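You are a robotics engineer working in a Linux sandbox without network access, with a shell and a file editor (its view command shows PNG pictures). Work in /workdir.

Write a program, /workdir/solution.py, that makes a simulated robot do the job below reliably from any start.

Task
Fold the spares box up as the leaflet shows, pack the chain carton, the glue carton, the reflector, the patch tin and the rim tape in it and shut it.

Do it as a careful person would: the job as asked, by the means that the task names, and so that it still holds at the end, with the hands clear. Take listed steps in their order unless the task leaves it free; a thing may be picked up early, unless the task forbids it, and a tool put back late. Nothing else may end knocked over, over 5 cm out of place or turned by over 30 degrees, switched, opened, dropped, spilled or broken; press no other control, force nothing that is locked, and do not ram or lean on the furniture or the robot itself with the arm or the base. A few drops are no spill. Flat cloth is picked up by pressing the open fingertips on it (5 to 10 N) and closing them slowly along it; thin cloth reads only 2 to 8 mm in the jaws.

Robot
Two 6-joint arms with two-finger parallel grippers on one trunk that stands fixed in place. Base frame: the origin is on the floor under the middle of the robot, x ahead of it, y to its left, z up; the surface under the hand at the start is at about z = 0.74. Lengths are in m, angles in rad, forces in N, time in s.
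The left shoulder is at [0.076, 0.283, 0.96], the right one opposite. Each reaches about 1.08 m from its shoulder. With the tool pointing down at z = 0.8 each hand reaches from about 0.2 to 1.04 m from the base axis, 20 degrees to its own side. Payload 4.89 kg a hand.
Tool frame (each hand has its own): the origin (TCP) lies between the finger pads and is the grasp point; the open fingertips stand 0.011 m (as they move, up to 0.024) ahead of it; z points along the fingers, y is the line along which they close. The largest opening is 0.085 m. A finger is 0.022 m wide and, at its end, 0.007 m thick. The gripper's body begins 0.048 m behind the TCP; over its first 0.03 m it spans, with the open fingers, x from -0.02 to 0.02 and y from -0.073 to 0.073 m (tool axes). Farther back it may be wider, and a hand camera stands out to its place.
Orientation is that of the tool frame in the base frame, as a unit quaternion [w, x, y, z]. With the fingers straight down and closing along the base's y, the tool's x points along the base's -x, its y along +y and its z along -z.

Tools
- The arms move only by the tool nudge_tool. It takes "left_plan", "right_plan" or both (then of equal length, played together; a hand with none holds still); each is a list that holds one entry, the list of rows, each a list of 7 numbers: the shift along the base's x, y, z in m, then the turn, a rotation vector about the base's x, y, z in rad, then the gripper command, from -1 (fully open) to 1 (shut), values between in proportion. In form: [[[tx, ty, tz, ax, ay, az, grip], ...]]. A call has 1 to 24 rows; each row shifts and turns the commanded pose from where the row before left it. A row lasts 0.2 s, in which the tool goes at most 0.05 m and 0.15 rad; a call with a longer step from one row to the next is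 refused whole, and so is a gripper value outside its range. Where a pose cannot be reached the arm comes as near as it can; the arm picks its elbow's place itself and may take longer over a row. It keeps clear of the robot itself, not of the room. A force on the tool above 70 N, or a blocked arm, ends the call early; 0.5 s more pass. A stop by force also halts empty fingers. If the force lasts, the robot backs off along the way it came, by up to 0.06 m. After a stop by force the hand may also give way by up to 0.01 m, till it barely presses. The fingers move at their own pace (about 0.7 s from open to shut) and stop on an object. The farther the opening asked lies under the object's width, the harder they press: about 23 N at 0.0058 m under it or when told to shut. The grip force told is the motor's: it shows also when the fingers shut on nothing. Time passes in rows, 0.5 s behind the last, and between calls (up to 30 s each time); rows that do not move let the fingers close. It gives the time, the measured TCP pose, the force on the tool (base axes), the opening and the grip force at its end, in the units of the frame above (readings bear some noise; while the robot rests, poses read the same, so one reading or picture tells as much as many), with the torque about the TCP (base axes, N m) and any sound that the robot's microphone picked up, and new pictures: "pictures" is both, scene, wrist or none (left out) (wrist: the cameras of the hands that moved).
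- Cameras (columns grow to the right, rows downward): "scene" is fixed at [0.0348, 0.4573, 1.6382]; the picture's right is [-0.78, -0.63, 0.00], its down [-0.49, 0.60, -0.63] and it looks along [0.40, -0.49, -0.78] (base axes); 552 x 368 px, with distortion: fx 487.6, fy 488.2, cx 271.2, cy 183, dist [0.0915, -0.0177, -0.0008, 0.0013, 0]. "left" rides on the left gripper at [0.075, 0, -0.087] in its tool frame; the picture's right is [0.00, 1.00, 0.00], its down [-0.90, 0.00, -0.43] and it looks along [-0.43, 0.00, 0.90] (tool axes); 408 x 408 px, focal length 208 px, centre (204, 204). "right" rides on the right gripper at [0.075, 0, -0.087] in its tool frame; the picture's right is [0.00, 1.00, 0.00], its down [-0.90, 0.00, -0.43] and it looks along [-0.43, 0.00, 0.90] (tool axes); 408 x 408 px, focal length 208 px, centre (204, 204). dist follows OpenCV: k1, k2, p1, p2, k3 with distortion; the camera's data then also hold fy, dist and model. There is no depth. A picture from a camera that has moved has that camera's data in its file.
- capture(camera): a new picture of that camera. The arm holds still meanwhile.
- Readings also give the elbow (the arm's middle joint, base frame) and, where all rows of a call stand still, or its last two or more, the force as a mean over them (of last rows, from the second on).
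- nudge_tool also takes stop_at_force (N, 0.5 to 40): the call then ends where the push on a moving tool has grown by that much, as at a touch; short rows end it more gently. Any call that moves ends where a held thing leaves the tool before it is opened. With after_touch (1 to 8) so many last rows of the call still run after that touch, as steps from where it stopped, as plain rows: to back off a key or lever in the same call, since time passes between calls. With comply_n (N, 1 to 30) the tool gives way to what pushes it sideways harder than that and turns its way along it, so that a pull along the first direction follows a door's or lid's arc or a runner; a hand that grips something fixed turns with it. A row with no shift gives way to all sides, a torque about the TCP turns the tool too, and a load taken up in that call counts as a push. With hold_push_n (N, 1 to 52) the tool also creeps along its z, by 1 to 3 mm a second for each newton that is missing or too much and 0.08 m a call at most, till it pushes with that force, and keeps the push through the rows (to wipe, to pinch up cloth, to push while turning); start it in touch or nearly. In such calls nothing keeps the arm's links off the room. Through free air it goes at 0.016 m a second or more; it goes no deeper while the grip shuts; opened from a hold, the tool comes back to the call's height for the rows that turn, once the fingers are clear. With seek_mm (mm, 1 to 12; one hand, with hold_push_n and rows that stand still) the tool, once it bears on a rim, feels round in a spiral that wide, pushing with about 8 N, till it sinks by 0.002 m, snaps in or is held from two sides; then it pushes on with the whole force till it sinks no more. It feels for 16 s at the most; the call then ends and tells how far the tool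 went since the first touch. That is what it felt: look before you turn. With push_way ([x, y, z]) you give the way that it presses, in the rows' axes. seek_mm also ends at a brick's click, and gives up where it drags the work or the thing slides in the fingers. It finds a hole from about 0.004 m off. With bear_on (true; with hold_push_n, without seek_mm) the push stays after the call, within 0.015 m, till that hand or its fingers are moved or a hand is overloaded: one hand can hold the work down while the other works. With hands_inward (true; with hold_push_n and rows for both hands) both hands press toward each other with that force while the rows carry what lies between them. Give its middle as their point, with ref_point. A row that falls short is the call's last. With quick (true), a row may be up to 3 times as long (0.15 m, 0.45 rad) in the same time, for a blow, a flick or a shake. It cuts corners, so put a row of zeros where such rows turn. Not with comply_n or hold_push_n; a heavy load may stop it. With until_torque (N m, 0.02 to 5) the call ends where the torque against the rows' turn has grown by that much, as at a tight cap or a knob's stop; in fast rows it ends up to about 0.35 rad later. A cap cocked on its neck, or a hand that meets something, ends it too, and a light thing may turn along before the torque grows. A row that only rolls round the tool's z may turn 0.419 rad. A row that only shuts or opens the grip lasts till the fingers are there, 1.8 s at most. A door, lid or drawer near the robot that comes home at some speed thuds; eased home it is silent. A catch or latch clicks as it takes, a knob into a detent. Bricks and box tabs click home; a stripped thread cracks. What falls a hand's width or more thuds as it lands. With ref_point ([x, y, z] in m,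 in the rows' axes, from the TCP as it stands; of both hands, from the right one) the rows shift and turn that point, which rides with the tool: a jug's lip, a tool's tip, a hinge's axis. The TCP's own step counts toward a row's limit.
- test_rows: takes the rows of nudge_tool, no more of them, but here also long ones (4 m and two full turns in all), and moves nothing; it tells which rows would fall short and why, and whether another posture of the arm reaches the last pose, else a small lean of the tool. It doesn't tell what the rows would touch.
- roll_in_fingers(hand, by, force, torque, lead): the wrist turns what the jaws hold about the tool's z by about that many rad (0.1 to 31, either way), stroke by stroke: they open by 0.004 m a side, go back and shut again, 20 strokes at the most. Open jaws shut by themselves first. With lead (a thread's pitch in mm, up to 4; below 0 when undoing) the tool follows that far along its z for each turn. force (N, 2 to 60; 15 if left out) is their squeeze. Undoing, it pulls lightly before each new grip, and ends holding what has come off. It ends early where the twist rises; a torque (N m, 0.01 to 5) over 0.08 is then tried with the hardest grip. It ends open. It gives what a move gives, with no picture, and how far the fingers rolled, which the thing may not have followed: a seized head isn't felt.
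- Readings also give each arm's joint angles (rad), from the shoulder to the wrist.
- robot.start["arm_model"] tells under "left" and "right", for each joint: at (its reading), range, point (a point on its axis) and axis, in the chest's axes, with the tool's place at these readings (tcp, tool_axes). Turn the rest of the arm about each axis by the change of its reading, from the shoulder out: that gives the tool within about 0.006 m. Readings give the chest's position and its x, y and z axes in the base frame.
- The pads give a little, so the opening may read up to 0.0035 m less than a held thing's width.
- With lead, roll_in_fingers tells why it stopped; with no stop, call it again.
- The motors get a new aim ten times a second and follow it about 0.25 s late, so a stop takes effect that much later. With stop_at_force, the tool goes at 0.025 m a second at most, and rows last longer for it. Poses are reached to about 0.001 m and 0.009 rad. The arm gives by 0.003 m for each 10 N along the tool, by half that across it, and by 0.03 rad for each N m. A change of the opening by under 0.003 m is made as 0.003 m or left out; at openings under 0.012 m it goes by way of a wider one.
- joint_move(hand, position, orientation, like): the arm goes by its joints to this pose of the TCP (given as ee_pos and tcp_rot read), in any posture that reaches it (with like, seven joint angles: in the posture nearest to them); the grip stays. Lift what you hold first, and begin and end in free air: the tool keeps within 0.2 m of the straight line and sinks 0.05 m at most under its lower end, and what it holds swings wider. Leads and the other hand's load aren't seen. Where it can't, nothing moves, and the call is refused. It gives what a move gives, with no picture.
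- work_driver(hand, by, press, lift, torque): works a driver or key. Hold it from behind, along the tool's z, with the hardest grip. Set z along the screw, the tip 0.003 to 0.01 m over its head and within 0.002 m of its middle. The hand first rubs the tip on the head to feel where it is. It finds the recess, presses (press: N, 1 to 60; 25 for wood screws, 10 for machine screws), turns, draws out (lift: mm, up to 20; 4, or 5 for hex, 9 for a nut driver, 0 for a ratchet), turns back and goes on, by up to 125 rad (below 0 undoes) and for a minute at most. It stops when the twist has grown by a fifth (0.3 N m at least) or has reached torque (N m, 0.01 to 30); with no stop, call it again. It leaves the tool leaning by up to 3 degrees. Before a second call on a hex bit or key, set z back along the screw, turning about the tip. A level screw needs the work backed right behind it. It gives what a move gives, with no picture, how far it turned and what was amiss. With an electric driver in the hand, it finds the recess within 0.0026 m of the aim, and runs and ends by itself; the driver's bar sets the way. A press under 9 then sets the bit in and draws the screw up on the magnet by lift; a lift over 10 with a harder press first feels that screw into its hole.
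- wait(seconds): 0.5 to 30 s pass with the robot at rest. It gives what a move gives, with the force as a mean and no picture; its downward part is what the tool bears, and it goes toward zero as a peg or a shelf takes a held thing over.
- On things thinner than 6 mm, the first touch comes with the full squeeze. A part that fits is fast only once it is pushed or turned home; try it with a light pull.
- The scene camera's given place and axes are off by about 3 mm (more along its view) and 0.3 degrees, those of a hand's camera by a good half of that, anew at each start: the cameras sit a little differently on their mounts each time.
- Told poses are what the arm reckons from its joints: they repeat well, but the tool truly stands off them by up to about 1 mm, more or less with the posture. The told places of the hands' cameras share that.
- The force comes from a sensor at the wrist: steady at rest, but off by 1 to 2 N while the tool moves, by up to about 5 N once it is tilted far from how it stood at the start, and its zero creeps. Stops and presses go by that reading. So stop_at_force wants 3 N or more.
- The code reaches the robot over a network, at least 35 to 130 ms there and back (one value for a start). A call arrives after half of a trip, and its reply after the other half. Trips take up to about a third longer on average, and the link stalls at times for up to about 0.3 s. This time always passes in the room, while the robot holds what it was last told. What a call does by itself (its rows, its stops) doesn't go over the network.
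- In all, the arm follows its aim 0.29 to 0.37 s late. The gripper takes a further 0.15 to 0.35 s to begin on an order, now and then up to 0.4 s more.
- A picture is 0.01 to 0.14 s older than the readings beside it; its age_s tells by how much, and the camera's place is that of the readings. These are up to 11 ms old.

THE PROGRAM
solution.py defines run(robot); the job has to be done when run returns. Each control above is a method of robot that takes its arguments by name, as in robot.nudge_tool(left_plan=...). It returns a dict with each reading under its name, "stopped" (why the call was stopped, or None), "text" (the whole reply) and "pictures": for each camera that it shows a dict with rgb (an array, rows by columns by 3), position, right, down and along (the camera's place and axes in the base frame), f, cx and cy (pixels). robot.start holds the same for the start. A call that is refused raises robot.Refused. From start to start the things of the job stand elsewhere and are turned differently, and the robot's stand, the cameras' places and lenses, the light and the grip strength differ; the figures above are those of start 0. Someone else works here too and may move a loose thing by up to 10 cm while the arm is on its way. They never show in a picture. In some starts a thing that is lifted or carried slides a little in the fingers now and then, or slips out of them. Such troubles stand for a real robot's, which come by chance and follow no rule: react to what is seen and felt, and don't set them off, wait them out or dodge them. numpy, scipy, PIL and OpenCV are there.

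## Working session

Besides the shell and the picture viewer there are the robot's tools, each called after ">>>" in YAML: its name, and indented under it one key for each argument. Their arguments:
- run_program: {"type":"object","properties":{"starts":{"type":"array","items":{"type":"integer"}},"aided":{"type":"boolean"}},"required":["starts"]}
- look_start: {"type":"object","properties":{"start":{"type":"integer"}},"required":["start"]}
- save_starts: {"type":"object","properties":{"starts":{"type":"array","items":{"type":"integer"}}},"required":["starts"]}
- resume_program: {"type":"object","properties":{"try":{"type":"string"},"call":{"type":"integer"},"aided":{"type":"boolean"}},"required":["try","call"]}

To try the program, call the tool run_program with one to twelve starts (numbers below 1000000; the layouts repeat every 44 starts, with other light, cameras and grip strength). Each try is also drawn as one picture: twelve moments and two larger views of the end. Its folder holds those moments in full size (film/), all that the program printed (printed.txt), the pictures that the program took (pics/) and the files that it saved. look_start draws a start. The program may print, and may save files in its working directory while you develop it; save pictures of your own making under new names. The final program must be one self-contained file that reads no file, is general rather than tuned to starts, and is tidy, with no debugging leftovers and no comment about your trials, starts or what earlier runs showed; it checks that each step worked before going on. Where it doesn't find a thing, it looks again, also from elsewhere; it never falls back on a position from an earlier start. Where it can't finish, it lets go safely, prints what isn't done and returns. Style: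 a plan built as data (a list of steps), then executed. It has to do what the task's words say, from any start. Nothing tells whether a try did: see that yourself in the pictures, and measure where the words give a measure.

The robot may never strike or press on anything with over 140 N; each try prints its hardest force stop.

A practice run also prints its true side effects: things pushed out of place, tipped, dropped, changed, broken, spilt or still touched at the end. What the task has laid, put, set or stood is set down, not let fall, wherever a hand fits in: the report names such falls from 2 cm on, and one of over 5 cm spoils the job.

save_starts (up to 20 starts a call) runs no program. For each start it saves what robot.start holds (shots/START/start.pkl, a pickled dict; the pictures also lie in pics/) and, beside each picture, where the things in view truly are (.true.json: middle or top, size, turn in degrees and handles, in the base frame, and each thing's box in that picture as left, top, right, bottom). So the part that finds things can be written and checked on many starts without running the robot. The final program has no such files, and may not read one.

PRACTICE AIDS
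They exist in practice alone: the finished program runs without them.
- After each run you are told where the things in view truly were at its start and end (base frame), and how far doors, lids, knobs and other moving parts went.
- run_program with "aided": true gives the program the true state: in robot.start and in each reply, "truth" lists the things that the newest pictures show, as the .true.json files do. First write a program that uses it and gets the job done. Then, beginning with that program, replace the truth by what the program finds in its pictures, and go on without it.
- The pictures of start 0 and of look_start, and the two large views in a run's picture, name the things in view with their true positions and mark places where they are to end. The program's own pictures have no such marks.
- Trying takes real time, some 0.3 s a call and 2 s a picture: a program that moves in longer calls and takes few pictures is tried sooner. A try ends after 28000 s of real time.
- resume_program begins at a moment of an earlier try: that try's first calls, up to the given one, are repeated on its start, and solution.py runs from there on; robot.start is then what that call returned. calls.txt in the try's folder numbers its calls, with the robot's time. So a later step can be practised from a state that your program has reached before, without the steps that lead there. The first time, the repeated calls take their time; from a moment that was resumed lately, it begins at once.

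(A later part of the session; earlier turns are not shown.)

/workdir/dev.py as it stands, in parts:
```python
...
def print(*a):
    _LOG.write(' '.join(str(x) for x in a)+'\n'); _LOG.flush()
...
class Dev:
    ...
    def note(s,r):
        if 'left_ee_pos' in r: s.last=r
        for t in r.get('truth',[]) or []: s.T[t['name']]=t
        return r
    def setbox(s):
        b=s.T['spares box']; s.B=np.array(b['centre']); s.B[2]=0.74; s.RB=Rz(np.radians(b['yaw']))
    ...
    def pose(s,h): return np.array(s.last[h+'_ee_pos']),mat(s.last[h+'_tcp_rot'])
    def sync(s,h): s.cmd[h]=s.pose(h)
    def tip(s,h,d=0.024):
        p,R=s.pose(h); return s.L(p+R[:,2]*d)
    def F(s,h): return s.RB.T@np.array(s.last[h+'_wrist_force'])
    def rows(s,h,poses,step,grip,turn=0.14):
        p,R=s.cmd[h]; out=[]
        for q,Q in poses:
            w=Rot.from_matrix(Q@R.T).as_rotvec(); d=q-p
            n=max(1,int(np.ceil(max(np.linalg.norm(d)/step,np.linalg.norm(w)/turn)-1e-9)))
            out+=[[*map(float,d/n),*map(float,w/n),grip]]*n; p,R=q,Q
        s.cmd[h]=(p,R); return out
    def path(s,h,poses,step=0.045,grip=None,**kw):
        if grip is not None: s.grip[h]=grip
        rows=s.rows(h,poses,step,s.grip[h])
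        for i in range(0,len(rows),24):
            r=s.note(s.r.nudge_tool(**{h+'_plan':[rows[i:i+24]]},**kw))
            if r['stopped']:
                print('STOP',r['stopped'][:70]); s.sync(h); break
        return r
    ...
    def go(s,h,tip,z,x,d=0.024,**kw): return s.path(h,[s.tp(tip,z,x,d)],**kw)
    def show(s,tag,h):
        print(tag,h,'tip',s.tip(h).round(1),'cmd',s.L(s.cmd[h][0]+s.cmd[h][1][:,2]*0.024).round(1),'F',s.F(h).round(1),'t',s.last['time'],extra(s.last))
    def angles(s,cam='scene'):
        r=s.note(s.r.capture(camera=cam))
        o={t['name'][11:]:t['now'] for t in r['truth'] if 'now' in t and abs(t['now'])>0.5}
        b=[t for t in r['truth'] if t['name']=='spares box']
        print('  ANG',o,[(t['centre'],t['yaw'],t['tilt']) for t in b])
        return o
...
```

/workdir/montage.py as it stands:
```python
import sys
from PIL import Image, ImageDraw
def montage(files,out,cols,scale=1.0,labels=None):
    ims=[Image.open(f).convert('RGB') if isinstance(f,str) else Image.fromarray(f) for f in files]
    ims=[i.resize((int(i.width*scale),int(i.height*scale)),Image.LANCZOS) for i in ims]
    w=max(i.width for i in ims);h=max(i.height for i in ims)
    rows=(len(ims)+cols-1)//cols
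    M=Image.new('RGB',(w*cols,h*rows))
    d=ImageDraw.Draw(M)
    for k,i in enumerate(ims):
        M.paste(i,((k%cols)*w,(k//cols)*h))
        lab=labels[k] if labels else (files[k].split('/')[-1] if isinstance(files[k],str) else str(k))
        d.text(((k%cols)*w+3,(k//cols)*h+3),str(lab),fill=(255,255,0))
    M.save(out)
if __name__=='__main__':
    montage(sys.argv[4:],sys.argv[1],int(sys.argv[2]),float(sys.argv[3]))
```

```bash
cd /workdir; R=$(ls -d runs/* | tail -1); ls $R; cat $R/log.txt
```

```text
calls.txt
film
film.png
log.txt
pics
printed.txt
solution.py
above left tip [ 61.2 -40.4 150.3] cmd [ 60. -40. 150.] F [-0.4  0.3  0.4] t 3.0 []
near left tip [ 60.5 -40.1   6.5] cmd [ 60. -40.   7.] F [-0.5  0.6  0.7] t 4.6 []
STOP stopped in row 8 (left hand): the force on the tool changed by as much
touch left tip [ 60.3 -40.3   3.1] cmd [ 60.3 -40.3   3.1] F [-1.2  1.3  0.6] t 6.9 []
wait left tip [ 60.3 -40.3   3.1] cmd [ 60.3 -40.3   3.1] F [-1.2  1.3  0.5] t 8.0 []
near right tip [ 0.  39.9 10.7] cmd [-0. 40. 10.] F [-0.2 -1.1  0. ] t 13.8 []
STOP stopped in row 6 (right hand): the force on the tool changed by as muc
touch right tip [ 0.4 40.3  4.3] cmd [ 0.4 40.3  4.3] F [-0.8 -1.2  1.9] t 15.7 []
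bear right tip [ 0.1 40.   3.3] cmd [ 0.4 40.3  4.3] F [ 2.1  3.4 13.8] t 17.5 []
near left tip [168.  -39.6  10.2] cmd [168. -40.  10.] F [-0.8  0.1  0.3] t 18.5 []
up left tip [168.2 -40.1   0.8] cmd [168.  -40.    1.3] F [-0.8  0.2  0.7] t 19.5 []
STOP stopped in row 12 (left hand): the force on the tool changed by as muc
edge left tip [158.  -40.3   2.6] cmd [158.  -40.3   2.6] F [-1.4  0.5  2.4] t 22.6 []
wait left tip [157.9 -40.3   2.2] cmd [158.  -40.3   2.6] F [-1.6  0.1  4.6] t 23.7 []
wait right tip [-0.1 39.6  3.2] cmd [ 0.4 40.3  4.3] F [ 2.7  3.9 15.3] t 23.7 []
arc5 left tip [157.4 -39.9   3.8] cmd [156.7 -40.    5.9] F [-0.8  0.1  0.5] t 24.7 []
arc10 left tip [156.5 -39.7   8.4] cmd [156.1 -40.   10.6] F [-0.9  0.1  0. ] t 25.7 []
arc15 left tip [155.5 -40.3  13.2] cmd [155.1 -40.   15.1] F [-1.2  0.6  0.1] t 26.7 []
  ANG {} [([0.438, -0.155, 0.741], -171.0, 0)]
arc20 left tip [154.5 -39.9  17.3] cmd [153.7 -40.   19.5] F [-0.9  0.7  0. ] t 27.9 []
arc25 left tip [152.6 -40.1  21.6] cmd [152.  -40.   23.8] F [-0.6  0.6  0.1] t 28.9 []
arc30 left tip [150.1 -39.9  26.2] cmd [149.8 -40.   28. ] F [-1.   0.5  0.4] t 29.9 []
  ANG {} [([0.438, -0.155, 0.741], -171.0, 0)]
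arc35 left tip [147.8 -40.   29.3] cmd [147.3 -40.   30.9] F [-0.9  0.8 -0.4] t 31.0 []
arc40 left tip [144.7 -39.8  31.6] cmd [144.5 -40.   33.3] F [-0.6 -0.3  0.1] t 32.0 []
arc45 left tip [141.8 -39.6  33.8] cmd [141.3 -40.   35.2] F [-0.4  0.9 -0.1] t 33.0 []
  ANG {} [([0.438, -0.155, 0.741], -171.0, 0)]
arc50 left tip [138.3 -40.5  34.8] cmd [137.9 -40.   36.7] F [-0.4  0.6 -0.4] t 34.1 []
arc55 left tip [134.7 -40.   36.1] cmd [134.2 -40.   37.7] F [-1.2  0.9  0.5] t 35.1 []
arc60 left tip [130.4 -40.2  36.2] cmd [130.3 -40.   38.2] F [-0.5  0.5 -0.6] t 36.1 []
  ANG {} [([0.438, -0.155, 0.741], -171.0, 0)]
arc65 left tip [126.4 -39.6  36.3] cmd [126.2 -40.   38.3] F [-0.6  0.2  0. ] t 37.2 []
arc70 left tip [122.  -39.9  36.3] cmd [121.9 -40.   38. ] F [-1.   0.4  0.5] t 38.2 []
arc75 left tip [117.5 -40.3  35.5] cmd [117.4 -40.   37.3] F [-0.5  0.6 -0.2] t 39.2 []
  ANG {} [([0.438, -0.155, 0.741], -171.0, 0)]
arc80 left tip [113.5 -39.7  34.6] cmd [112.9 -40.   36.3] F [-0.4  0.8  0. ] t 40.4 []
arc85 left tip [108.8 -40.   32.9] cmd [108.3 -40.   34.9] F [-0.6  0.4 -0.2] t 41.4 []
arc90 left tip [104.3 -39.8  31.2] cmd [103.6 -40.   33.3] F [-1.1  0.5 -0.1] t 42.4 []
  ANG {} [([0.438, -0.155, 0.741], -171.0, 0)]
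  ANG {} [([0.438, -0.155, 0.741], -171.0, 0)]
  ANG {} [([0.438, -0.155, 0.741], -171.0, 0)]
```

```bash
cd /workdir; python3 - <<'E'
s=open('dev.py').read()
s=s.replace("""                print('STOP',r['stopped'][:70]); s.sync(h); break""","""                if kw.get('stop_at_force') is None: print('STOP',r['stopped'][:150])
                pm,Rm=s.pose(h); pts=[p0]+list(p0+np.cumsum(np.array(rows)[:,:3],0))
                import re
                m=re.search(r'row (\\d+)',r['stopped']); k=min(i+int(m.group(1)),len(rows)) if m else len(rows)
                a,b=pts[k-1],pts[k]; u=(b-a)/(np.linalg.norm(b-a)+1e-12)
                s.cmd[h]=(a+u*((pm-a)@u),s.cmd[h][1] if np.abs(np.array(rows)[:,3:6]).sum()<1e-6 else Rm); break""")
s=s.replace("        rows=s.rows(h,poses,step,s.grip[h])\n","        p0=s.cmd[h][0].copy(); rows=s.rows(h,poses,step,s.grip[h])\n")
open('dev.py','w').write(s)
E
cat > exp.py <<'E'
def run(robot):
    d=Dev(robot); d.setbox()
    h='right'
    P=[-170,400,0]
    def probe(z,x,hh,tag,P=P):
        d.go(h,[P[0],P[1],hh+25],z,x)
        d.go(h,[P[0],P[1],hh+3],z,x)
        d.go(h,[P[0],P[1],hh-12],z,x,step=0.001,stop_at_force=3)
        d.note(robot.wait(seconds=0.5)); f0=d.F(h)[2]; z0=d.tip(h)[2]
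        p,R=d.cmd[h]; d.path(h,[(p-[0,0,0.002],R)],step=0.001); d.note(robot.wait(seconds=0.5)); f1=d.F(h)[2]; z1=d.tip(h)[2]
        p,R=d.cmd[h]; d.path(h,[(p+[0,0,0.01],R)]); d.note(robot.wait(seconds=0.5)); f2=d.F(h)[2]
        print(tag,'z',round(z0,2),round(f0-f2,1),round(z1,2),round(f1-f2,1),'gap',d.last['right_finger_gap'])
    d.go(h,[P[0],P[1],250],[0,0,-1],[1,0,0],grip=1)
    probe([0,0,-1],[1,0,0],3,'card',[0,230])
    probe([0,0,-1],[1,0,0],0,'table')
    for a in [10,20,35,50,65]:
        t=np.radians(a); probe([0,-np.sin(t),-np.cos(t)],[1,0,0],8*np.sin(t),'tilt about x %d'%a)
    d.go(h,[P[0],P[1],100],[0,0,-1],[1,0,0])
    for a in [0,10,20,35,50,65]:
        t=np.radians(a); probe([0,-np.sin(t),-np.cos(t)],[0,-1,0.01],11*np.sin(t),'tilt about y %d'%a)
    d.go(h,[P[0],P[1],100],[0,0,-1],[1,0,0])
    for g in [-1,-0.5,0,0.5,0.8]:
        d.go(h,[P[0],P[1],40],[0,0,-1],[1,0,0],grip=g)
        probe([0,0,-1],[1,0,0],{-1:-10,-0.5:-4,0:0,0.5:0,0.8:0}[g],'grip %.1f'%g)
    # look at the other hand's fingers
    d.go(h,[0,200,200],[0,0,-1],[0,-1,0],grip=1)
    d.go(h,[0,120,200],[0,-1,-0.0],[0,0,1],grip=-1)
    for g,x in [(1,[1,0,0]),(1,[0,-1,0]),(-1,[0,-1,0])]:
        d.go('left',[0,30,200],[0,0,-1],x,grip=g); robot.wait(seconds=1); robot.capture(camera='right')
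        print(d.last['left_ee_pos'],d.last['left_tcp_rot'])
E
cat dev.py exp.py > solution.py
```

```text
(no output)
```

>>> run_program:
  starts: [13]
  aided: true

```text
start 13: the program ran to its end; ended at 215 s after 163 calls; force stops 0; side effects: none; picture: runs/007_start13/film.png
truly, at the start (base frame, m): spares box middle [0.438, -0.156, 0.741], turned -171.0 degrees; chain carton middle [0.608, 0.302, 0.76], turned -10.0 degrees; spares box inside top [0.438, -0.157, 0.743], turned -171.0 degrees; glue carton middle [0.597, 0.233, 0.759], turned -17.0 degrees; reflector middle [0.538, 0.181, 0.758], turned -8.0 degrees; patch tin middle [0.618, 0.144, 0.758], turned -3.0 degrees; rim tape middle [0.532, 0.102, 0.757], turned -13.0 degrees; spares board middle [0.583, 0.193, 0.744], turned -13.0 degrees; spares box left side middle [0.564, -0.136, 0.741], turned to 0.0 degrees (shut 90.0, open 0.0); spares box left back ear middle [0.583, -0.252, 0.741], turned to 0.0 degrees (shut 90.0, open 0.0); spares box left front ear middle [0.546, -0.019, 0.741], turned to -0.0 degrees (shut 90.0, open 0.0); spares box back wall middle [0.456, -0.272, 0.741], turned to -0.0 degrees (shut 90.0, open 0.0); box leaflet middle [0.798, -0.225, 0.873], turned -86.0 degrees; spares box front wall middle [0.419, -0.039, 0.741], turned to -0.0 degrees (shut 90.0, open 0.0); spares box wall top middle [0.415, -0.009, 0.741], turned to -0.0 degrees (shut 90.0, open 0.0); spares box left lid wing middle [0.591, -0.369, 0.741], turned to 0.0 degrees (shut 90.0, open 0.0)
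truly, at the end (base frame, m): spares box middle [0.438, -0.156, 0.742], turned -171.0 degrees; chain carton middle [0.608, 0.302, 0.76], turned -10.0 degrees; spares box inside top [0.438, -0.157, 0.743], turned -171.0 degrees; glue carton middle [0.597, 0.233, 0.759], turned -17.0 degrees; reflector middle [0.538, 0.181, 0.758], turned -8.0 degrees; patch tin middle [0.618, 0.144, 0.758], turned -3.0 degrees; rim tape middle [0.532, 0.102, 0.757], turned -13.0 degrees; spares box back wall middle [0.456, -0.272, 0.742], turned to -0.0 degrees (shut 90.0, open 0.0); spares box lid middle [0.474, -0.384, 0.741], turned to 0.0 degrees (shut 90.0, open 0.0); spares box left back ear middle [0.583, -0.252, 0.742], turned to 0.0 degrees (shut 90.0, open 0.0); spares box right back ear middle [0.33, -0.292, 0.742], turned to 0.0 degrees (shut 90.0, open 0.0); spares box right lid wing middle [0.358, -0.406, 0.742], turned to 0.0 degrees (shut 90.0, open 0.0); spares box left side middle [0.564, -0.136, 0.742], turned to 0.0 degrees (shut 90.0, open 0.0); spares box right side middle [0.311, -0.176, 0.742], turned to 0.0 degrees (shut 90.0, open 0.0); spares box front wall middle [0.419, -0.039, 0.742], turned to 0.0 degrees (shut 90.0, open 0.0); spares box lid flap middle [0.491, -0.491, 0.742], turned to 0.0 degrees (shut 90.0, open 0.0)
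truly, parts that move: spares box left side turns from 90 (shut) to 0 (open) degrees: 0 at the start, 0 to 0 on the way, 0 at the end; spares box left back ear turns from 90 (shut) to 0 (open) degrees: 0 at the start, 0 to 0 on the way, 0 at the end; spares box left front ear turns from 90 (shut) to 0 (open) degrees: -0 at the start, -0 to -0 on the way, -0 at the end; spares box back wall turns from 90 (shut) to 0 (open) degrees: -0 at the start, -0 to -0 on the way, -0 at the end; spares box front wall turns from 90 (shut) to 0 (open) degrees: -0 at the start, -0 to -0 on the way, 0 at the end; spares box wall top turns from 90 (shut) to 0 (open) degrees: -0 at the start, -0 to -0 on the way, -0 at the end; spares box left lid wing turns from 90 (shut) to 0 (open) degrees: 0 at the start, 0 to 0 on the way, 0 at the end; spares box lid flap turns from 90 (shut) to 0 (open) degrees: 0 at the start, 0 to 0 on the way, 0 at the end
```

```bash
cd /workdir; R=$(ls -d runs/* | tail -1); cat $R/log.txt; python3 montage.py tmp/m.png 3 1.5 $(ls $R/pics/*right.png | tail -3)
```

```text
card z 2.8 2.2 2.7 7.0 gap 0.0
table z -0.3 1.1 -0.3 5.5 gap 0.0
tilt about x 10 z 0.68 1.6 0.57 6.1 gap 0.0
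tilt about x 20 z 1.18 0.5 1.08 5.4 gap 0.0
tilt about x 35 z 2.58 1.1 2.5 6.1 gap 0.0
tilt about x 50 z 4.16 0.6 4.17 7.0 gap 0.0
tilt about x 65 z 14.0 4.6 13.31 7.4 gap 0.0
tilt about y 0 z -0.28 1.2 -0.28 5.6 gap 0.0
tilt about y 10 z 1.86 0.8 1.76 5.5 gap 0.0
tilt about y 20 z 3.74 0.7 3.64 5.7 gap 0.0
tilt about y 35 z 6.1 0.8 6.04 5.6 gap 0.0
tilt about y 50 z 8.35 2.1 8.22 7.6 gap 0.0
tilt about y 65 z 9.57 1.4 9.58 7.1 gap 0.0
grip -1.0 z -11.18 1.5 -11.58 5.5 gap 0.0851
grip -0.5 z -4.88 0.9 -5.18 4.5 gap 0.0643
grip 0.0 z -0.78 1.4 -0.98 5.8 gap 0.0422
grip 0.5 z 0.92 0.7 0.72 5.2 gap 0.0211
grip 0.8 z 0.52 0.8 0.42 4.8 gap 0.009
[0.4422, -0.1862, 0.9647] [0.0, -0.078, 0.997, 0.001]
[0.4425, -0.186, 0.9648] [-0.001, 0.649, 0.76, -0.001]
[0.4425, -0.186, 0.9648] [-0.001, 0.649, 0.761, -0.001]
```

View /workdir/tmp/m.png

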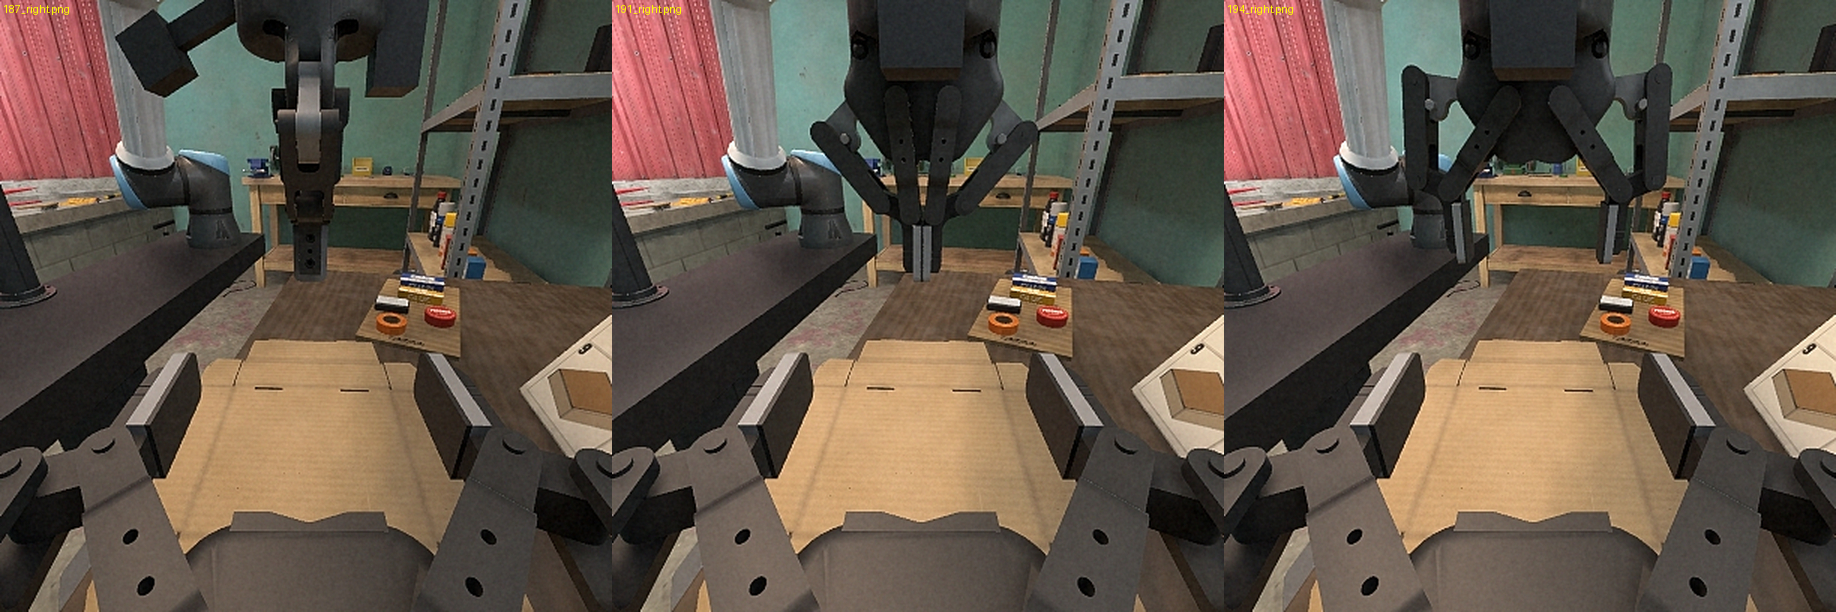

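```bash
cd /workdir
cat > exp.py <<'E'
def run(robot):
    d=Dev(robot); d.setbox()
    dn=[0,0,-1]; X=[1,0,0]
    d.go('left',[175,-40,150],dn,X,grip=1)
    d.go('right',[0,40,150],[0,-0.4,-1],[1,0,0],grip=1)
    r=d.go('right',[0,40,10],[0,-0.4,-1],[1,0,0]); d.show('near','right')
    r=d.go('right',[0,40,-5],[0,-0.4,-1],[1,0,0],step=0.002,stop_at_force=5); d.show('touch','right')
    r=d.note(robot.nudge_tool(right_plan=[[[0,0,0,0,0,0,1]]*5],hold_push_n=15,bear_on=True)); d.show('bear','right')
    z=0.3
    d.go('left',[172,-40,10],dn,X); d.show('near','left')
    r=d.go('left',[172,-40,z],dn,X); d.show('up','left')
    r=d.go('left',[160,-40,z],dn,X,step=0.001,stop_at_force=4); d.show('edge','left')
    r=d.note(robot.wait(seconds=0.5)); d.show('wait','left'); d.show('wait','right')
    x=d.tip('left')[0]
    Lr=53.3
    for a in range(5,95,5):
        t=np.radians(a)
        d.go('left',[x-Lr*(1-np.cos(t))-0.6,-40,z+Lr*np.sin(t)*min(1,1.2-a/150)],dn,X); d.show('arc%d'%a,'left')
        if a%15==0: d.angles()
    d.go('left',[170,-40,60],dn,X); d.angles()
    robot.wait(seconds=10); d.angles()
E
cat dev.py exp.py > solution.py
```

```text
(no output)
```

>>> run_program:
  starts: [13]
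  aided: true

```text
start 13: the program ran to its end; ended at 48 s after 37 calls; force stops 0; side effects: spares box is still touched; picture: runs/008_start13/film.png
truly, at the start (base frame, m): spares box middle [0.438, -0.156, 0.741], turned -171.0 degrees; chain carton middle [0.608, 0.302, 0.76], turned -10.0 degrees; spares box inside top [0.438, -0.157, 0.743], turned -171.0 degrees; glue carton middle [0.597, 0.233, 0.759], turned -17.0 degrees; reflector middle [0.538, 0.181, 0.758], turned -8.0 degrees; patch tin middle [0.618, 0.144, 0.758], turned -3.0 degrees; rim tape middle [0.532, 0.102, 0.757], turned -13.0 degrees; spares board middle [0.583, 0.193, 0.744], turned -13.0 degrees; spares box left side middle [0.564, -0.136, 0.741], turned to 0.0 degrees (shut 90.0, open 0.0); spares box left back ear middle [0.583, -0.252, 0.741], turned to 0.0 degrees (shut 90.0, open 0.0); spares box left front ear middle [0.546, -0.019, 0.741], turned to -0.0 degrees (shut 90.0, open 0.0); spares box back wall middle [0.456, -0.272, 0.741], turned to -0.0 degrees (shut 90.0, open 0.0); box leaflet middle [0.798, -0.225, 0.873], turned -86.0 degrees; spares box front wall middle [0.419, -0.039, 0.741], turned to -0.0 degrees (shut 90.0, open 0.0); spares box wall top middle [0.415, -0.009, 0.741], turned to -0.0 degrees (shut 90.0, open 0.0); spares box left lid wing middle [0.591, -0.369, 0.741], turned to 0.0 degrees (shut 90.0, open 0.0)
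truly, at the end (base frame, m): spares box middle [0.439, -0.154, 0.741], turned -171.0 degrees; chain carton middle [0.608, 0.302, 0.76], turned -10.0 degrees; spares box inside top [0.439, -0.156, 0.743], turned -171.0 degrees; glue carton middle [0.597, 0.233, 0.759], turned -17.0 degrees; reflector middle [0.538, 0.181, 0.758], turned -8.0 degrees; patch tin middle [0.618, 0.144, 0.758], turned -3.0 degrees; rim tape middle [0.532, 0.102, 0.757], turned -13.0 degrees; spares box back wall middle [0.457, -0.271, 0.741], turned to 0.0 degrees (shut 90.0, open 0.0); spares box right side middle [0.312, -0.174, 0.742], turned to 0.7 degrees (shut 90.0, open 0.0); spares box right front ear middle [0.294, -0.058, 0.742], turned to -0.0 degrees (shut 90.0, open 0.0); spares box left side middle [0.565, -0.135, 0.742], turned to 0.0 degrees (shut 90.0, open 0.0); spares box right back ear middle [0.33, -0.29, 0.742], turned to 0.0 degrees (shut 90.0, open 0.0); spares box left back ear middle [0.583, -0.251, 0.742], turned to 0.0 degrees (shut 90.0, open 0.0); spares box front wall middle [0.42, -0.038, 0.742], turned to 0.0 degrees (shut 90.0, open 0.0); spares box lid middle [0.474, -0.383, 0.742], turned to -0.0 degrees (shut 90.0, open 0.0); spares box wall top middle [0.416, -0.008, 0.742], turned to -0.0 degrees (shut 90.0, open 0.0)
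truly, parts that move: spares box left side turns from 90 (shut) to 0 (open) degrees: 0 at the start, 0 to 0 on the way, 0 at the end; spares box left back ear turns from 90 (shut) to 0 (open) degrees: 0 at the start, 0 to 0 on the way, 0 at the end; spares box left front ear turns from 90 (shut) to 0 (open) degrees: -0 at the start, -0 to -0 on the way, -0 at the end; spares box back wall turns from 90 (shut) to 0 (open) degrees: -0 at the start, -0 to -0 on the way, 0 at the end; spares box front wall turns from 90 (shut) to 0 (open) degrees: -0 at the start, -0 to -0 on the way, 0 at the end; spares box wall top turns from 90 (shut) to 0 (open) degrees: -0 at the start, -0 to -0 on the way, -0 at the end; spares box left lid wing turns from 90 (shut) to 0 (open) degrees: 0 at the start, 0 to 0 on the way, 0 at the end; spares box right side turns from 90 (shut) to 0 (open) degrees: 0 at the start, 0 to 0.8 on the way, 0.7 at the end
```

```bash
cd /workdir; R=$(ls -d runs/* | tail -1); cat $R/log.txt
```

```text
near right tip [-0.4 40.2 10.3] cmd [-0. 40. 10.] F [ 0.1 -1.1 -0.1] t 6.9 []
touch right tip [ 0.2 40.1  4.2] cmd [-0.  40.   4.2] F [-0.2 -1.6  1.5] t 8.8 []
bear right tip [-0.1 39.9  3.2] cmd [-0.  40.   4.2] F [ 3.   3.7 14.3] t 10.6 []
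near left tip [172.4 -39.8   9.6] cmd [172. -40.  10.] F [-0.7  0.4  0.7] t 12.2 []
up left tip [172.6 -40.2   0. ] cmd [172.  -40.    0.3] F [-0.3  0.4  0.4] t 13.2 []
edge left tip [164.7 -40.4   0.2] cmd [164.7 -40.    0.3] F [-0.3  0.7  0.3] t 15.9 []
wait left tip [164.9 -40.4   0.2] cmd [164.7 -40.    0.3] F [-0.3  0.5  0. ] t 17.0 []
wait right tip [-0.7 39.3  3.2] cmd [-0.  40.   4.2] F [ 2.3  1.5 14.8] t 17.0 []
arc5 left tip [164.4 -39.9   4.5] cmd [164.1 -40.    4.9] F [-0.7  0.8  0. ] t 18.0 []
arc10 left tip [163.5 -39.9   8.5] cmd [163.5 -40.    9.6] F [-1.1  0.1 -0.4] t 19.0 []
arc15 left tip [162.7 -40.   13.4] cmd [162.5 -40.   14.1] F [-1.   0.9 -0.2] t 20.0 []
  ANG {'right side': 0.8} [([0.439, -0.155, 0.741], -171.0, 0)]
arc20 left tip [161.5 -40.7  17.7] cmd [161.1 -40.   18.5] F [-0.4  0.6 -0.1] t 21.1 []
arc25 left tip [159.  -40.1  22.4] cmd [159.3 -40.   22.8] F [-0.6  0.7 -0.3] t 22.1 []
arc30 left tip [157.3 -40.7  26.5] cmd [157.2 -40.   27. ] F [-0.8  0.4  0.2] t 23.1 []
  ANG {'right side': 0.7} [([0.439, -0.155, 0.741], -171.0, 0)]
arc35 left tip [154.7 -40.5  28.9] cmd [154.7 -40.   29.9] F [-0.7  0.4  0.1] t 24.3 []
arc40 left tip [152.1 -40.3  31.7] cmd [151.8 -40.   32.3] F [-0.7  0.8  0. ] t 25.3 []
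arc45 left tip [149.  -40.4  33.7] cmd [148.7 -40.   34.2] F [-1.1  0.1  0. ] t 26.3 []
  ANG {'right side': 0.7} [([0.439, -0.155, 0.741], -171.0, 0)]
arc50 left tip [145.9 -40.1  35. ] cmd [145.3 -40.   35.7] F [-0.7  0.7 -0.4] t 27.4 []
arc55 left tip [141.5 -40.4  36.1] cmd [141.6 -40.   36.7] F [-0.6  0.5 -0.3] t 28.4 []
arc60 left tip [137.5 -39.8  36.1] cmd [137.7 -40.   37.2] F [-0.7  0.1  0.4] t 29.4 []
  ANG {'right side': 0.7} [([0.439, -0.155, 0.741], -171.0, 0)]
arc65 left tip [133.3 -40.3  36.6] cmd [133.5 -40.   37.3] F [-0.8  0.5  0.4] t 30.6 []
arc70 left tip [129.3 -39.8  36.7] cmd [129.2 -40.   37. ] F [-1.2  0.6 -0.5] t 31.6 []
arc75 left tip [125.  -39.9  35.5] cmd [124.8 -40.   36.3] F [-0.6  0.6 -0.4] t 32.5 []
  ANG {'right side': 0.7} [([0.439, -0.155, 0.741], -171.0, 0)]
arc80 left tip [120.6 -40.3  34.9] cmd [120.3 -40.   35.3] F [-1.3  0.8  0.4] t 33.7 []
arc85 left tip [115.5 -40.4  33.3] cmd [115.7 -40.   33.9] F [-1.   0.5  0.5] t 34.7 []
arc90 left tip [111.  -40.   31.5] cmd [111.  -40.   32.3] F [-0.7  0.5  0. ] t 35.7 []
  ANG {'right side': 0.7} [([0.439, -0.154, 0.741], -171.0, 0)]
  ANG {'right side': 0.7} [([0.439, -0.154, 0.741], -171.0, 0)]
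  ANG {'right side': 0.7} [([0.439, -0.154, 0.741], -171.0, 0)]
```

```bash
cd /workdir; cat > exp.py <<'E'
def run(robot):
    d=Dev(robot); d.setbox()
    dn=[0,0,-1]; X=[1,0,0]
    d.go('left',[175,0,150],[0,0.0,-1],X,grip=1)
    zr=[0.3,-0.4,-1]
    d.go('right',[-20,0,150],zr,[0,1,0],grip=1)
    r=d.go('right',[-20,0,12],zr,[0,1,0]); d.show('near','right')
    r=d.go('right',[-20,0,-5],zr,[0,1,0],step=0.002,stop_at_force=5); d.show('touch','right')
    p,R=d.cmd['right']; d.path('right',[(p-[0,0,0.008],R)],step=0.002); d.show('bear','right')
    z=0.5
    d.go('left',[172,0,10],dn,X); d.show('near','left')
    r=d.go('left',[172,0,z],dn,X); d.show('up','left')
    r=d.go('left',[160,0,z],dn,X,step=0.001,stop_at_force=4); d.show('edge','left')
    x=d.tip('left')[0]
    r=d.go('left',[x-2,0,z],dn,X,step=0.001); d.show('edge','left'); d.show('wait','right')
    Lr=53.3
    for a in list(range(5,50,5))+list(range(50,140,10)):
        t=np.radians(a)
        d.go('left',[x-Lr*(1-np.cos(t))-2,0,z+Lr*np.sin(min(t,0.7))],dn,X,step=0.003); d.show('arc%d'%a,'left')
        if a%15==0: d.angles()
        if a in (60,90,110,130):
            p,R=d.cmd['left']
            d.path('left',[(p+d.RB@[0.04,0,0],R)],step=0.01); print('released'); d.angles()
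            d.path('left',[(p,R)],step=0.01)
    d.go('left',[170,0,60],dn,X); d.angles()
    robot.wait(seconds=10); d.angles()
    robot.wait(seconds=30); d.angles()
E
cat dev.py exp.py > solution.py
```

```text
(no output)
```

>>> run_program:
  starts: [13]
  aided: true

```text
start 13: the program ran to its end; ended at 100 s after 51 calls; force stops 0; side effects: spares box is still touched; picture: runs/009_start13/film.png
truly, at the start (base frame, m): spares box middle [0.438, -0.156, 0.741], turned -171.0 degrees; chain carton middle [0.608, 0.302, 0.76], turned -10.0 degrees; spares box inside top [0.438, -0.157, 0.743], turned -171.0 degrees; glue carton middle [0.597, 0.233, 0.759], turned -17.0 degrees; reflector middle [0.538, 0.181, 0.758], turned -8.0 degrees; patch tin middle [0.618, 0.144, 0.758], turned -3.0 degrees; rim tape middle [0.532, 0.102, 0.757], turned -13.0 degrees; spares board middle [0.583, 0.193, 0.744], turned -13.0 degrees; spares box left side middle [0.564, -0.136, 0.741], turned to 0.0 degrees (shut 90.0, open 0.0); spares box left back ear middle [0.583, -0.252, 0.741], turned to 0.0 degrees (shut 90.0, open 0.0); spares box left front ear middle [0.546, -0.019, 0.741], turned to -0.0 degrees (shut 90.0, open 0.0); spares box back wall middle [0.456, -0.272, 0.741], turned to -0.0 degrees (shut 90.0, open 0.0); box leaflet middle [0.798, -0.225, 0.873], turned -86.0 degrees; spares box front wall middle [0.419, -0.039, 0.741], turned to -0.0 degrees (shut 90.0, open 0.0); spares box wall top middle [0.415, -0.009, 0.741], turned to -0.0 degrees (shut 90.0, open 0.0); spares box left lid wing middle [0.591, -0.369, 0.741], turned to 0.0 degrees (shut 90.0, open 0.0)
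truly, at the end (base frame, m): spares box middle [0.44, -0.155, 0.741], turned -171.0 degrees; chain carton middle [0.608, 0.302, 0.76], turned -10.0 degrees; spares box inside top [0.44, -0.157, 0.743], turned -171.0 degrees; glue carton middle [0.597, 0.233, 0.759], turned -17.0 degrees; reflector middle [0.538, 0.181, 0.758], turned -8.0 degrees; patch tin middle [0.618, 0.144, 0.758], turned -3.0 degrees; rim tape middle [0.532, 0.102, 0.757], turned -13.0 degrees; spares box right side middle [0.313, -0.175, 0.742], turned to 0.6 degrees (shut 90.0, open 0.0); spares box left side middle [0.566, -0.136, 0.742], turned to 0.0 degrees (shut 90.0, open 0.0); spares box back wall middle [0.458, -0.272, 0.741], turned to 0.0 degrees (shut 90.0, open 0.0); spares box front wall middle [0.421, -0.039, 0.741], turned to 0.0 degrees (shut 90.0, open 0.0); spares box right front ear middle [0.295, -0.059, 0.742], turned to -0.0 degrees (shut 90.0, open 0.0); spares box right back ear middle [0.331, -0.291, 0.742], turned to 0.0 degrees (shut 90.0, open 0.0); spares box left back ear middle [0.584, -0.252, 0.742], turned to 0.0 degrees (shut 90.0, open 0.0); spares box wall top middle [0.417, -0.009, 0.742], turned to -0.0 degrees (shut 90.0, open 0.0); spares box left front ear middle [0.548, -0.02, 0.742], turned to -0.0 degrees (shut 90.0, open 0.0)
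truly, parts that move: spares box left side turns from 90 (shut) to 0 (open) degrees: 0 at the start, 0 to 0 on the way, 0 at the end; spares box left back ear turns from 90 (shut) to 0 (open) degrees: 0 at the start, 0 to 0 on the way, 0 at the end; spares box left front ear turns from 90 (shut) to 0 (open) degrees: -0 at the start, -0 to -0 on the way, -0 at the end; spares box back wall turns from 90 (shut) to 0 (open) degrees: -0 at the start, -0 to -0 on the way, 0 at the end; spares box front wall turns from 90 (shut) to 0 (open) degrees: -0 at the start, -0 to -0 on the way, 0 at the end; spares box wall top turns from 90 (shut) to 0 (open) degrees: -0 at the start, -0 to -0 on the way, -0 at the end; spares box left lid wing turns from 90 (shut) to 0 (open) degrees: 0 at the start, 0 to 0 on the way, 0 at the end; spares box right side turns from 90 (shut) to 0 (open) degrees: 0 at the start, 0 to 0.6 on the way, 0.6 at the end
```

```bash
cd /workdir; R=$(ls -d runs/* | tail -1); cat $R/log.txt
```

```text
near right tip [-19.5  -0.1  12.6] cmd [-20.   0.  12.] F [ 0.7 -1.2  1. ] t 8.7 []
touch right tip [-20.1   0.1   7.3] cmd [-20.    0.    7.3] F [-0.5 -1.8  2.8] t 10.5 []
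bear right tip [-20.    0.2   6.5] cmd [-20.    0.   -0.7] F [ 3.6 -2.4 22.4] t 12.1 []
near left tip [172.7  -0.7  11. ] cmd [172.   0.  10.] F [-0.5  0.8  0. ] t 13.7 []
up left tip [172.4  -1.    1.1] cmd [172.    0.    0.5] F [-0.6  0.2  0.6] t 14.7 []
edge left tip [165.3  -1.3   1.1] cmd [165.2   0.    0.5] F [-0.5  0.2  0.4] t 17.5 []
edge left tip [163.8  -0.8   1.5] cmd [163.3   0.    0.5] F [2.3 0.1 0.5] t 18.7 []
wait right tip [-20.8   0.3   7.3] cmd [-20.    0.   -0.7] F [-1.1 -1.8  4.7] t 18.7 []
arc5 left tip [162.6  -0.7   5.2] cmd [163.1  -0.    5.1] F [-0.   0.5 -0.2] t 19.9 []
arc10 left tip [163.   -0.8  10. ] cmd [162.5  -0.    9.8] F [-0.6  0.1  0.1] t 21.1 []
arc15 left tip [161.7  -1.4  14.5] cmd [161.5   0.   14.3] F [-0.6  0.1 -0.3] t 22.3 []
  ANG {'right side': 0.6} [([0.44, -0.155, 0.741], -171.0, 0)]
arc20 left tip [160.7  -0.8  19.5] cmd [160.1  -0.   18.7] F [-0.5  0.4 -0.3] t 23.6 []
arc25 left tip [158.7  -0.7  23.5] cmd [158.3   0.   23. ] F [-1.1  0.2  0. ] t 24.8 []
arc30 left tip [155.9  -0.8  27.7] cmd [156.2   0.   27.2] F [-0.8  0.6 -0.5] t 26.0 []
  ANG {'right side': 0.6} [([0.44, -0.155, 0.741], -171.0, 0)]
arc35 left tip [153.5  -0.8  31.5] cmd [153.7   0.   31.1] F [-0.3  0.7 -0.7] t 27.4 []
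arc40 left tip [151.2  -1.1  35.3] cmd [150.9   0.   34.8] F [-0.   0.4 -0.6] t 28.6 []
arc45 left tip [147.6  -0.5  35.4] cmd [147.7   0.   34.8] F [-1.   0.7  0. ] t 29.8 []
  ANG {'right side': 0.6} [([0.44, -0.155, 0.741], -171.0, 0)]
arc50 left tip [144.5  -0.9  35.2] cmd [144.3  -0.   34.8] F [-0.4  0.8  0. ] t 31.1 []
arc60 left tip [137.   -1.1  35.6] cmd [136.7  -0.   34.8] F [-1.1  0.4  0.2] t 32.5 []
  ANG {'right side': 0.6} [([0.44, -0.155, 0.741], -171.0, 0)]
released
  ANG {'right side': 0.6} [([0.44, -0.155, 0.741], -171.0, 0)]
arc70 left tip [128.3  -0.7  35.5] cmd [128.3   0.   34.8] F [-0.8  0.8 -0.1] t 37.3 []
arc80 left tip [119.3  -0.6  35.5] cmd [119.3  -0.   34.8] F [-0.5  0.5 -0.5] t 38.7 []
arc90 left tip [109.5  -1.2  35.6] cmd [110.   -0.   34.8] F [-0.7  1.   0.6] t 40.3 []
  ANG {'right side': 0.6} [([0.44, -0.155, 0.741], -171.0, 0)]
released
  ANG {'right side': 0.6} [([0.44, -0.155, 0.741], -171.0, 0)]
arc100 left tip [100.7  -0.8  35.1] cmd [100.8  -0.   34.8] F [-1.1  0.3  0.1] t 45.4 []
arc110 left tip [91.5 -1.2 35.1] cmd [91.8 -0.  34.8] F [-0.7  0.5  0. ] t 46.8 []
released
  ANG {'right side': 0.6} [([0.44, -0.155, 0.741], -171.0, 0)]
arc120 left tip [83.  -0.9 35.2] cmd [83.4 -0.  34.8] F [-0.4  0.4 -0.1] t 51.5 []
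  ANG {'right side': 0.6} [([0.44, -0.155, 0.741], -171.0, 0)]
arc130 left tip [75.8 -1.2 35.4] cmd [75.8 -0.  34.8] F [-0.8  0.2  0. ] t 53.1 []
released
  ANG {'right side': 0.6} [([0.44, -0.155, 0.741], -171.0, 0)]
  ANG {'right side': 0.6} [([0.44, -0.155, 0.741], -171.0, 0)]
  ANG {'right side': 0.6} [([0.44, -0.155, 0.741], -171.0, 0)]
  ANG {'right side': 0.6} [([0.44, -0.155, 0.741], -171.0, 0)]
```

```bash
cd /workdir
cat > exp.py <<'E'
def run(robot):
    d=Dev(robot); d.setbox()
    dn=[0,0,-1]; X=[1,0,0]
    d.go('left',[175,0,150],[0,0.0,-1],X,grip=1)
    zr=[0.2,-0.3,-1]
    d.go('right',[-20,0,150],zr,[0,1,0],grip=1)
    r=d.go('right',[-20,0,12],zr,[0,1,0]); d.show('near','right')
    r=d.go('right',[-20,0,-5],zr,[0,1,0],step=0.002,stop_at_force=5); d.show('touch','right')
    r=d.note(robot.nudge_tool(right_plan=[[[0,0,0,0,0,0,1]]*5],hold_push_n=30,bear_on=True,push_way=[0,0,-1])); d.show('bear','right')
    z=0.5
    d.sync('left')
    d.go('left',[172,0,10],dn,X); d.show('near','left'); d.sync('left')
    r=d.go('left',[172,0,z],dn,X); d.show('up','left')
    r=d.go('left',[160,0,z],dn,X,step=0.001,stop_at_force=4); d.show('edge','left')
    x=d.tip('left')[0]
    r=d.go('left',[x-2.5,0,z],dn,X,step=0.001); d.show('edge','left'); d.show('wait','right')
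    Lr=53.3
    for a in list(range(5,50,5))+list(range(50,140,10)):
        t=np.radians(a)
        d.go('left',[x-Lr*(1-np.cos(t))-2.5,0,z+Lr*np.sin(min(t,0.7))],dn,X,step=0.003); d.show('arc%d'%a,'left')
        if a%15==0: d.angles()
        if a in (60,90,110,130):
            p,R=d.cmd['left']
            d.path('left',[(p+d.RB@[0.04,0,0],R)],step=0.01); print('released'); d.angles()
            d.path('left',[(p,R)],step=0.01)
    d.go('left',[170,0,60],dn,X); d.angles()
    robot.wait(seconds=10); d.angles()
    robot.wait(seconds=30); d.angles()
E
cat dev.py exp.py > solution.py
```

```text
(no output)
```

>>> run_program:
  starts: [13]
  aided: true

```text
start 13: the program ran to its end; ended at 100 s after 51 calls; force stops 0; side effects: spares box is still touched; picture: runs/010_start13/film.png
truly, at the start (base frame, m): spares box middle [0.438, -0.156, 0.741], turned -171.0 degrees; chain carton middle [0.608, 0.302, 0.76], turned -10.0 degrees; spares box inside top [0.438, -0.157, 0.743], turned -171.0 degrees; glue carton middle [0.597, 0.233, 0.759], turned -17.0 degrees; reflector middle [0.538, 0.181, 0.758], turned -8.0 degrees; patch tin middle [0.618, 0.144, 0.758], turned -3.0 degrees; rim tape middle [0.532, 0.102, 0.757], turned -13.0 degrees; spares board middle [0.583, 0.193, 0.744], turned -13.0 degrees; spares box left side middle [0.564, -0.136, 0.741], turned to 0.0 degrees (shut 90.0, open 0.0); spares box left back ear middle [0.583, -0.252, 0.741], turned to 0.0 degrees (shut 90.0, open 0.0); spares box left front ear middle [0.546, -0.019, 0.741], turned to -0.0 degrees (shut 90.0, open 0.0); spares box back wall middle [0.456, -0.272, 0.741], turned to -0.0 degrees (shut 90.0, open 0.0); box leaflet middle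 [0.798, -0.225, 0.873], turned -86.0 degrees; spares box front wall middle [0.419, -0.039, 0.741], turned to -0.0 degrees (shut 90.0, open 0.0); spares box wall top middle [0.415, -0.009, 0.741], turned to -0.0 degrees (shut 90.0, open 0.0); spares box left lid wing middle [0.591, -0.369, 0.741], turned to 0.0 degrees (shut 90.0, open 0.0)
truly, at the end (base frame, m): spares box middle [0.439, -0.155, 0.741], turned -171.0 degrees; chain carton middle [0.608, 0.302, 0.76], turned -10.0 degrees; spares box inside top [0.439, -0.157, 0.743], turned -171.0 degrees; glue carton middle [0.597, 0.233, 0.759], turned -17.0 degrees; reflector middle [0.538, 0.181, 0.758], turned -8.0 degrees; patch tin middle [0.618, 0.144, 0.758], turned -3.0 degrees; rim tape middle [0.532, 0.102, 0.757], turned -13.0 degrees; spares box right side middle [0.313, -0.175, 0.742], turned to 0.1 degrees (shut 90.0, open 0.0); spares box left side middle [0.566, -0.136, 0.742], turned to 0.1 degrees (shut 90.0, open 0.0); spares box back wall middle [0.458, -0.272, 0.741], turned to 0.1 degrees (shut 90.0, open 0.0); spares box front wall middle [0.421, -0.039, 0.741], turned to 0.0 degrees (shut 90.0, open 0.0); spares box right back ear middle [0.331, -0.291, 0.742], turned to 0.1 degrees (shut 90.0, open 0.0); spares box left back ear middle [0.584, -0.252, 0.742], turned to 0.1 degrees (shut 90.0, open 0.0); spares box right front ear middle [0.295, -0.059, 0.742], turned to -0.0 degrees (shut 90.0, open 0.0); spares box wall top middle [0.416, -0.009, 0.742], turned to -0.0 degrees (shut 90.0, open 0.0); spares box left front ear middle [0.547, -0.02, 0.742], turned to -0.0 degrees (shut 90.0, open 0.0)
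truly, parts that move: spares box left side turns from 90 (shut) to 0 (open) degrees: 0 at the start, 0 to 0.1 on the way, 0.1 at the end; spares box left back ear turns from 90 (shut) to 0 (open) degrees: 0 at the start, 0 to 0.1 on the way, 0.1 at the end; spares box left front ear turns from 90 (shut) to 0 (open) degrees: -0 at the start, -0 to -0 on the way, -0 at the end; spares box back wall turns from 90 (shut) to 0 (open) degrees: -0 at the start, -0 to 0.1 on the way, 0.1 at the end; spares box front wall turns from 90 (shut) to 0 (open) degrees: -0 at the start, -0 to -0 on the way, 0 at the end; spares box wall top turns from 90 (shut) to 0 (open) degrees: -0 at the start, -0 to -0 on the way, -0 at the end; spares box left lid wing turns from 90 (shut) to 0 (open) degrees: 0 at the start, 0 to 0 on the way, 0 at the end; spares box right side turns from 90 (shut) to 0 (open) degrees: 0 at the start, 0 to 8 on the way, 0.1 at the end
```

```bash
cd /workdir; R=$(ls -d runs/* | tail -1); cat $R/log.txt
```

```text
near right tip [-19.4  -0.2  12.8] cmd [-20.   0.  12.] F [ 0.7 -1.7  0.2] t 8.6 []
touch right tip [-19.7  -0.2   6.2] cmd [-20.    0.    6.2] F [-0.1 -1.4  2.8] t 10.5 []
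bear right tip [-19.6  -0.    5.4] cmd [-20.    0.    6.2] F [ 6.1 -2.1 28.4] t 12.3 []
near left tip [172.   -0.3  10.4] cmd [172.   0.  10.] F [-1.5  0.9  0.4] t 14.0 []
up left tip [172.2  -0.3   0.6] cmd [172.    0.    0.5] F [-0.6  0.7  0.1] t 15.0 []
edge left tip [165.7  -0.    0.3] cmd [165.7  -0.    0.5] F [-0.3  0.7  0.5] t 17.7 []
edge left tip [165.4   0.2   0.5] cmd [163.2  -0.    0.5] F [ 6.7 -0.1  3. ] t 19.1 []
wait right tip [-19.9  -0.    5.4] cmd [-20.    0.    6.2] F [ 5.5 -2.  30.6] t 19.1 []
arc5 left tip [164.9   0.    4. ] cmd [163.    0.    5.1] F [ 5.5  0.6 -1.5] t 20.3 []
arc10 left tip [164.1   0.1   7.9] cmd [162.4   0.    9.8] F [ 5.   0.4 -2.2] t 21.5 []
arc15 left tip [161.1   0.1  14.4] cmd [161.4  -0.   14.3] F [-0.8  0.3 -0.3] t 22.7 []
  ANG {} [([0.439, -0.155, 0.741], -171.0, 0)]
arc20 left tip [160.1   0.6  18.5] cmd [160.    0.   18.7] F [-1.3  0.4  0. ] t 24.2 []
arc25 left tip [158.    0.2  22.5] cmd [158.2   0.   23. ] F [-0.6  0.9 -0.1] t 25.4 []
arc30 left tip [155.9   0.   26.5] cmd [156.1  -0.   27.2] F [-0.5  0.1  0.2] t 26.6 []
  ANG {} [([0.439, -0.155, 0.741], -171.0, 0)]
arc35 left tip [153.3   0.2  30.9] cmd [153.6   0.   31.1] F [-0.6  0.8 -0.4] t 27.9 []
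arc40 left tip [150.2   0.5  34.1] cmd [150.8   0.   34.8] F [-0.5  0.4 -0.2] t 29.1 []
arc45 left tip [148.    0.6  34.6] cmd [147.6  -0.   34.8] F [-1.3  0.5  0.1] t 30.3 []
  ANG {} [([0.439, -0.155, 0.741], -171.0, 0)]
arc50 left tip [144.2   0.1  34.8] cmd [144.2   0.   34.8] F [-0.7  0.2 -0.7] t 31.6 []
arc60 left tip [136.    0.1  34.8] cmd [136.6   0.   34.8] F [-0.6  0.8 -0.1] t 33.0 []
  ANG {} [([0.439, -0.155, 0.741], -171.0, 0)]
released
  ANG {} [([0.439, -0.155, 0.741], -171.0, 0)]
arc70 left tip [127.3   0.3  34.8] cmd [128.2  -0.   34.8] F [ 0.1  0.4 -0.3] t 37.9 []
arc80 left tip [118.8   0.3  34.1] cmd [119.2   0.   34.8] F [-0.5  0.6 -0.6] t 39.3 []
arc90 left tip [109.4  -0.1  34.6] cmd [109.9   0.   34.8] F [-0.7 -0.6  0. ] t 40.9 []
  ANG {} [([0.439, -0.155, 0.741], -171.0, 0)]
released
  ANG {} [([0.439, -0.155, 0.741], -171.0, 0)]
arc100 left tip [100.2   0.   34.5] cmd [100.7   0.   34.8] F [-0.7  0.5  0. ] t 46.0 []
arc110 left tip [90.8 -0.2 33.9] cmd [91.7 -0.  34.8] F [-0.5  0.6  0.2] t 47.5 []
released
  ANG {} [([0.439, -0.155, 0.741], -171.0, 0)]
arc120 left tip [90.2  0.  34.7] cmd [83.3  0.  34.8] F [-0.6  0.5 -0.4] t 52.2 []
  ANG {} [([0.439, -0.155, 0.741], -171.0, 0)]
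arc130 left tip [90.1  0.  34.8] cmd [75.7 -0.  34.8] F [-0.8  0.5 -0.3] t 53.8 []
released
  ANG {} [([0.439, -0.155, 0.741], -171.0, 0)]
  ANG {} [([0.439, -0.155, 0.741], -171.0, 0)]
  ANG {} [([0.439, -0.155, 0.741], -171.0, 0)]
  ANG {} [([0.439, -0.155, 0.741], -171.0, 0)]
```

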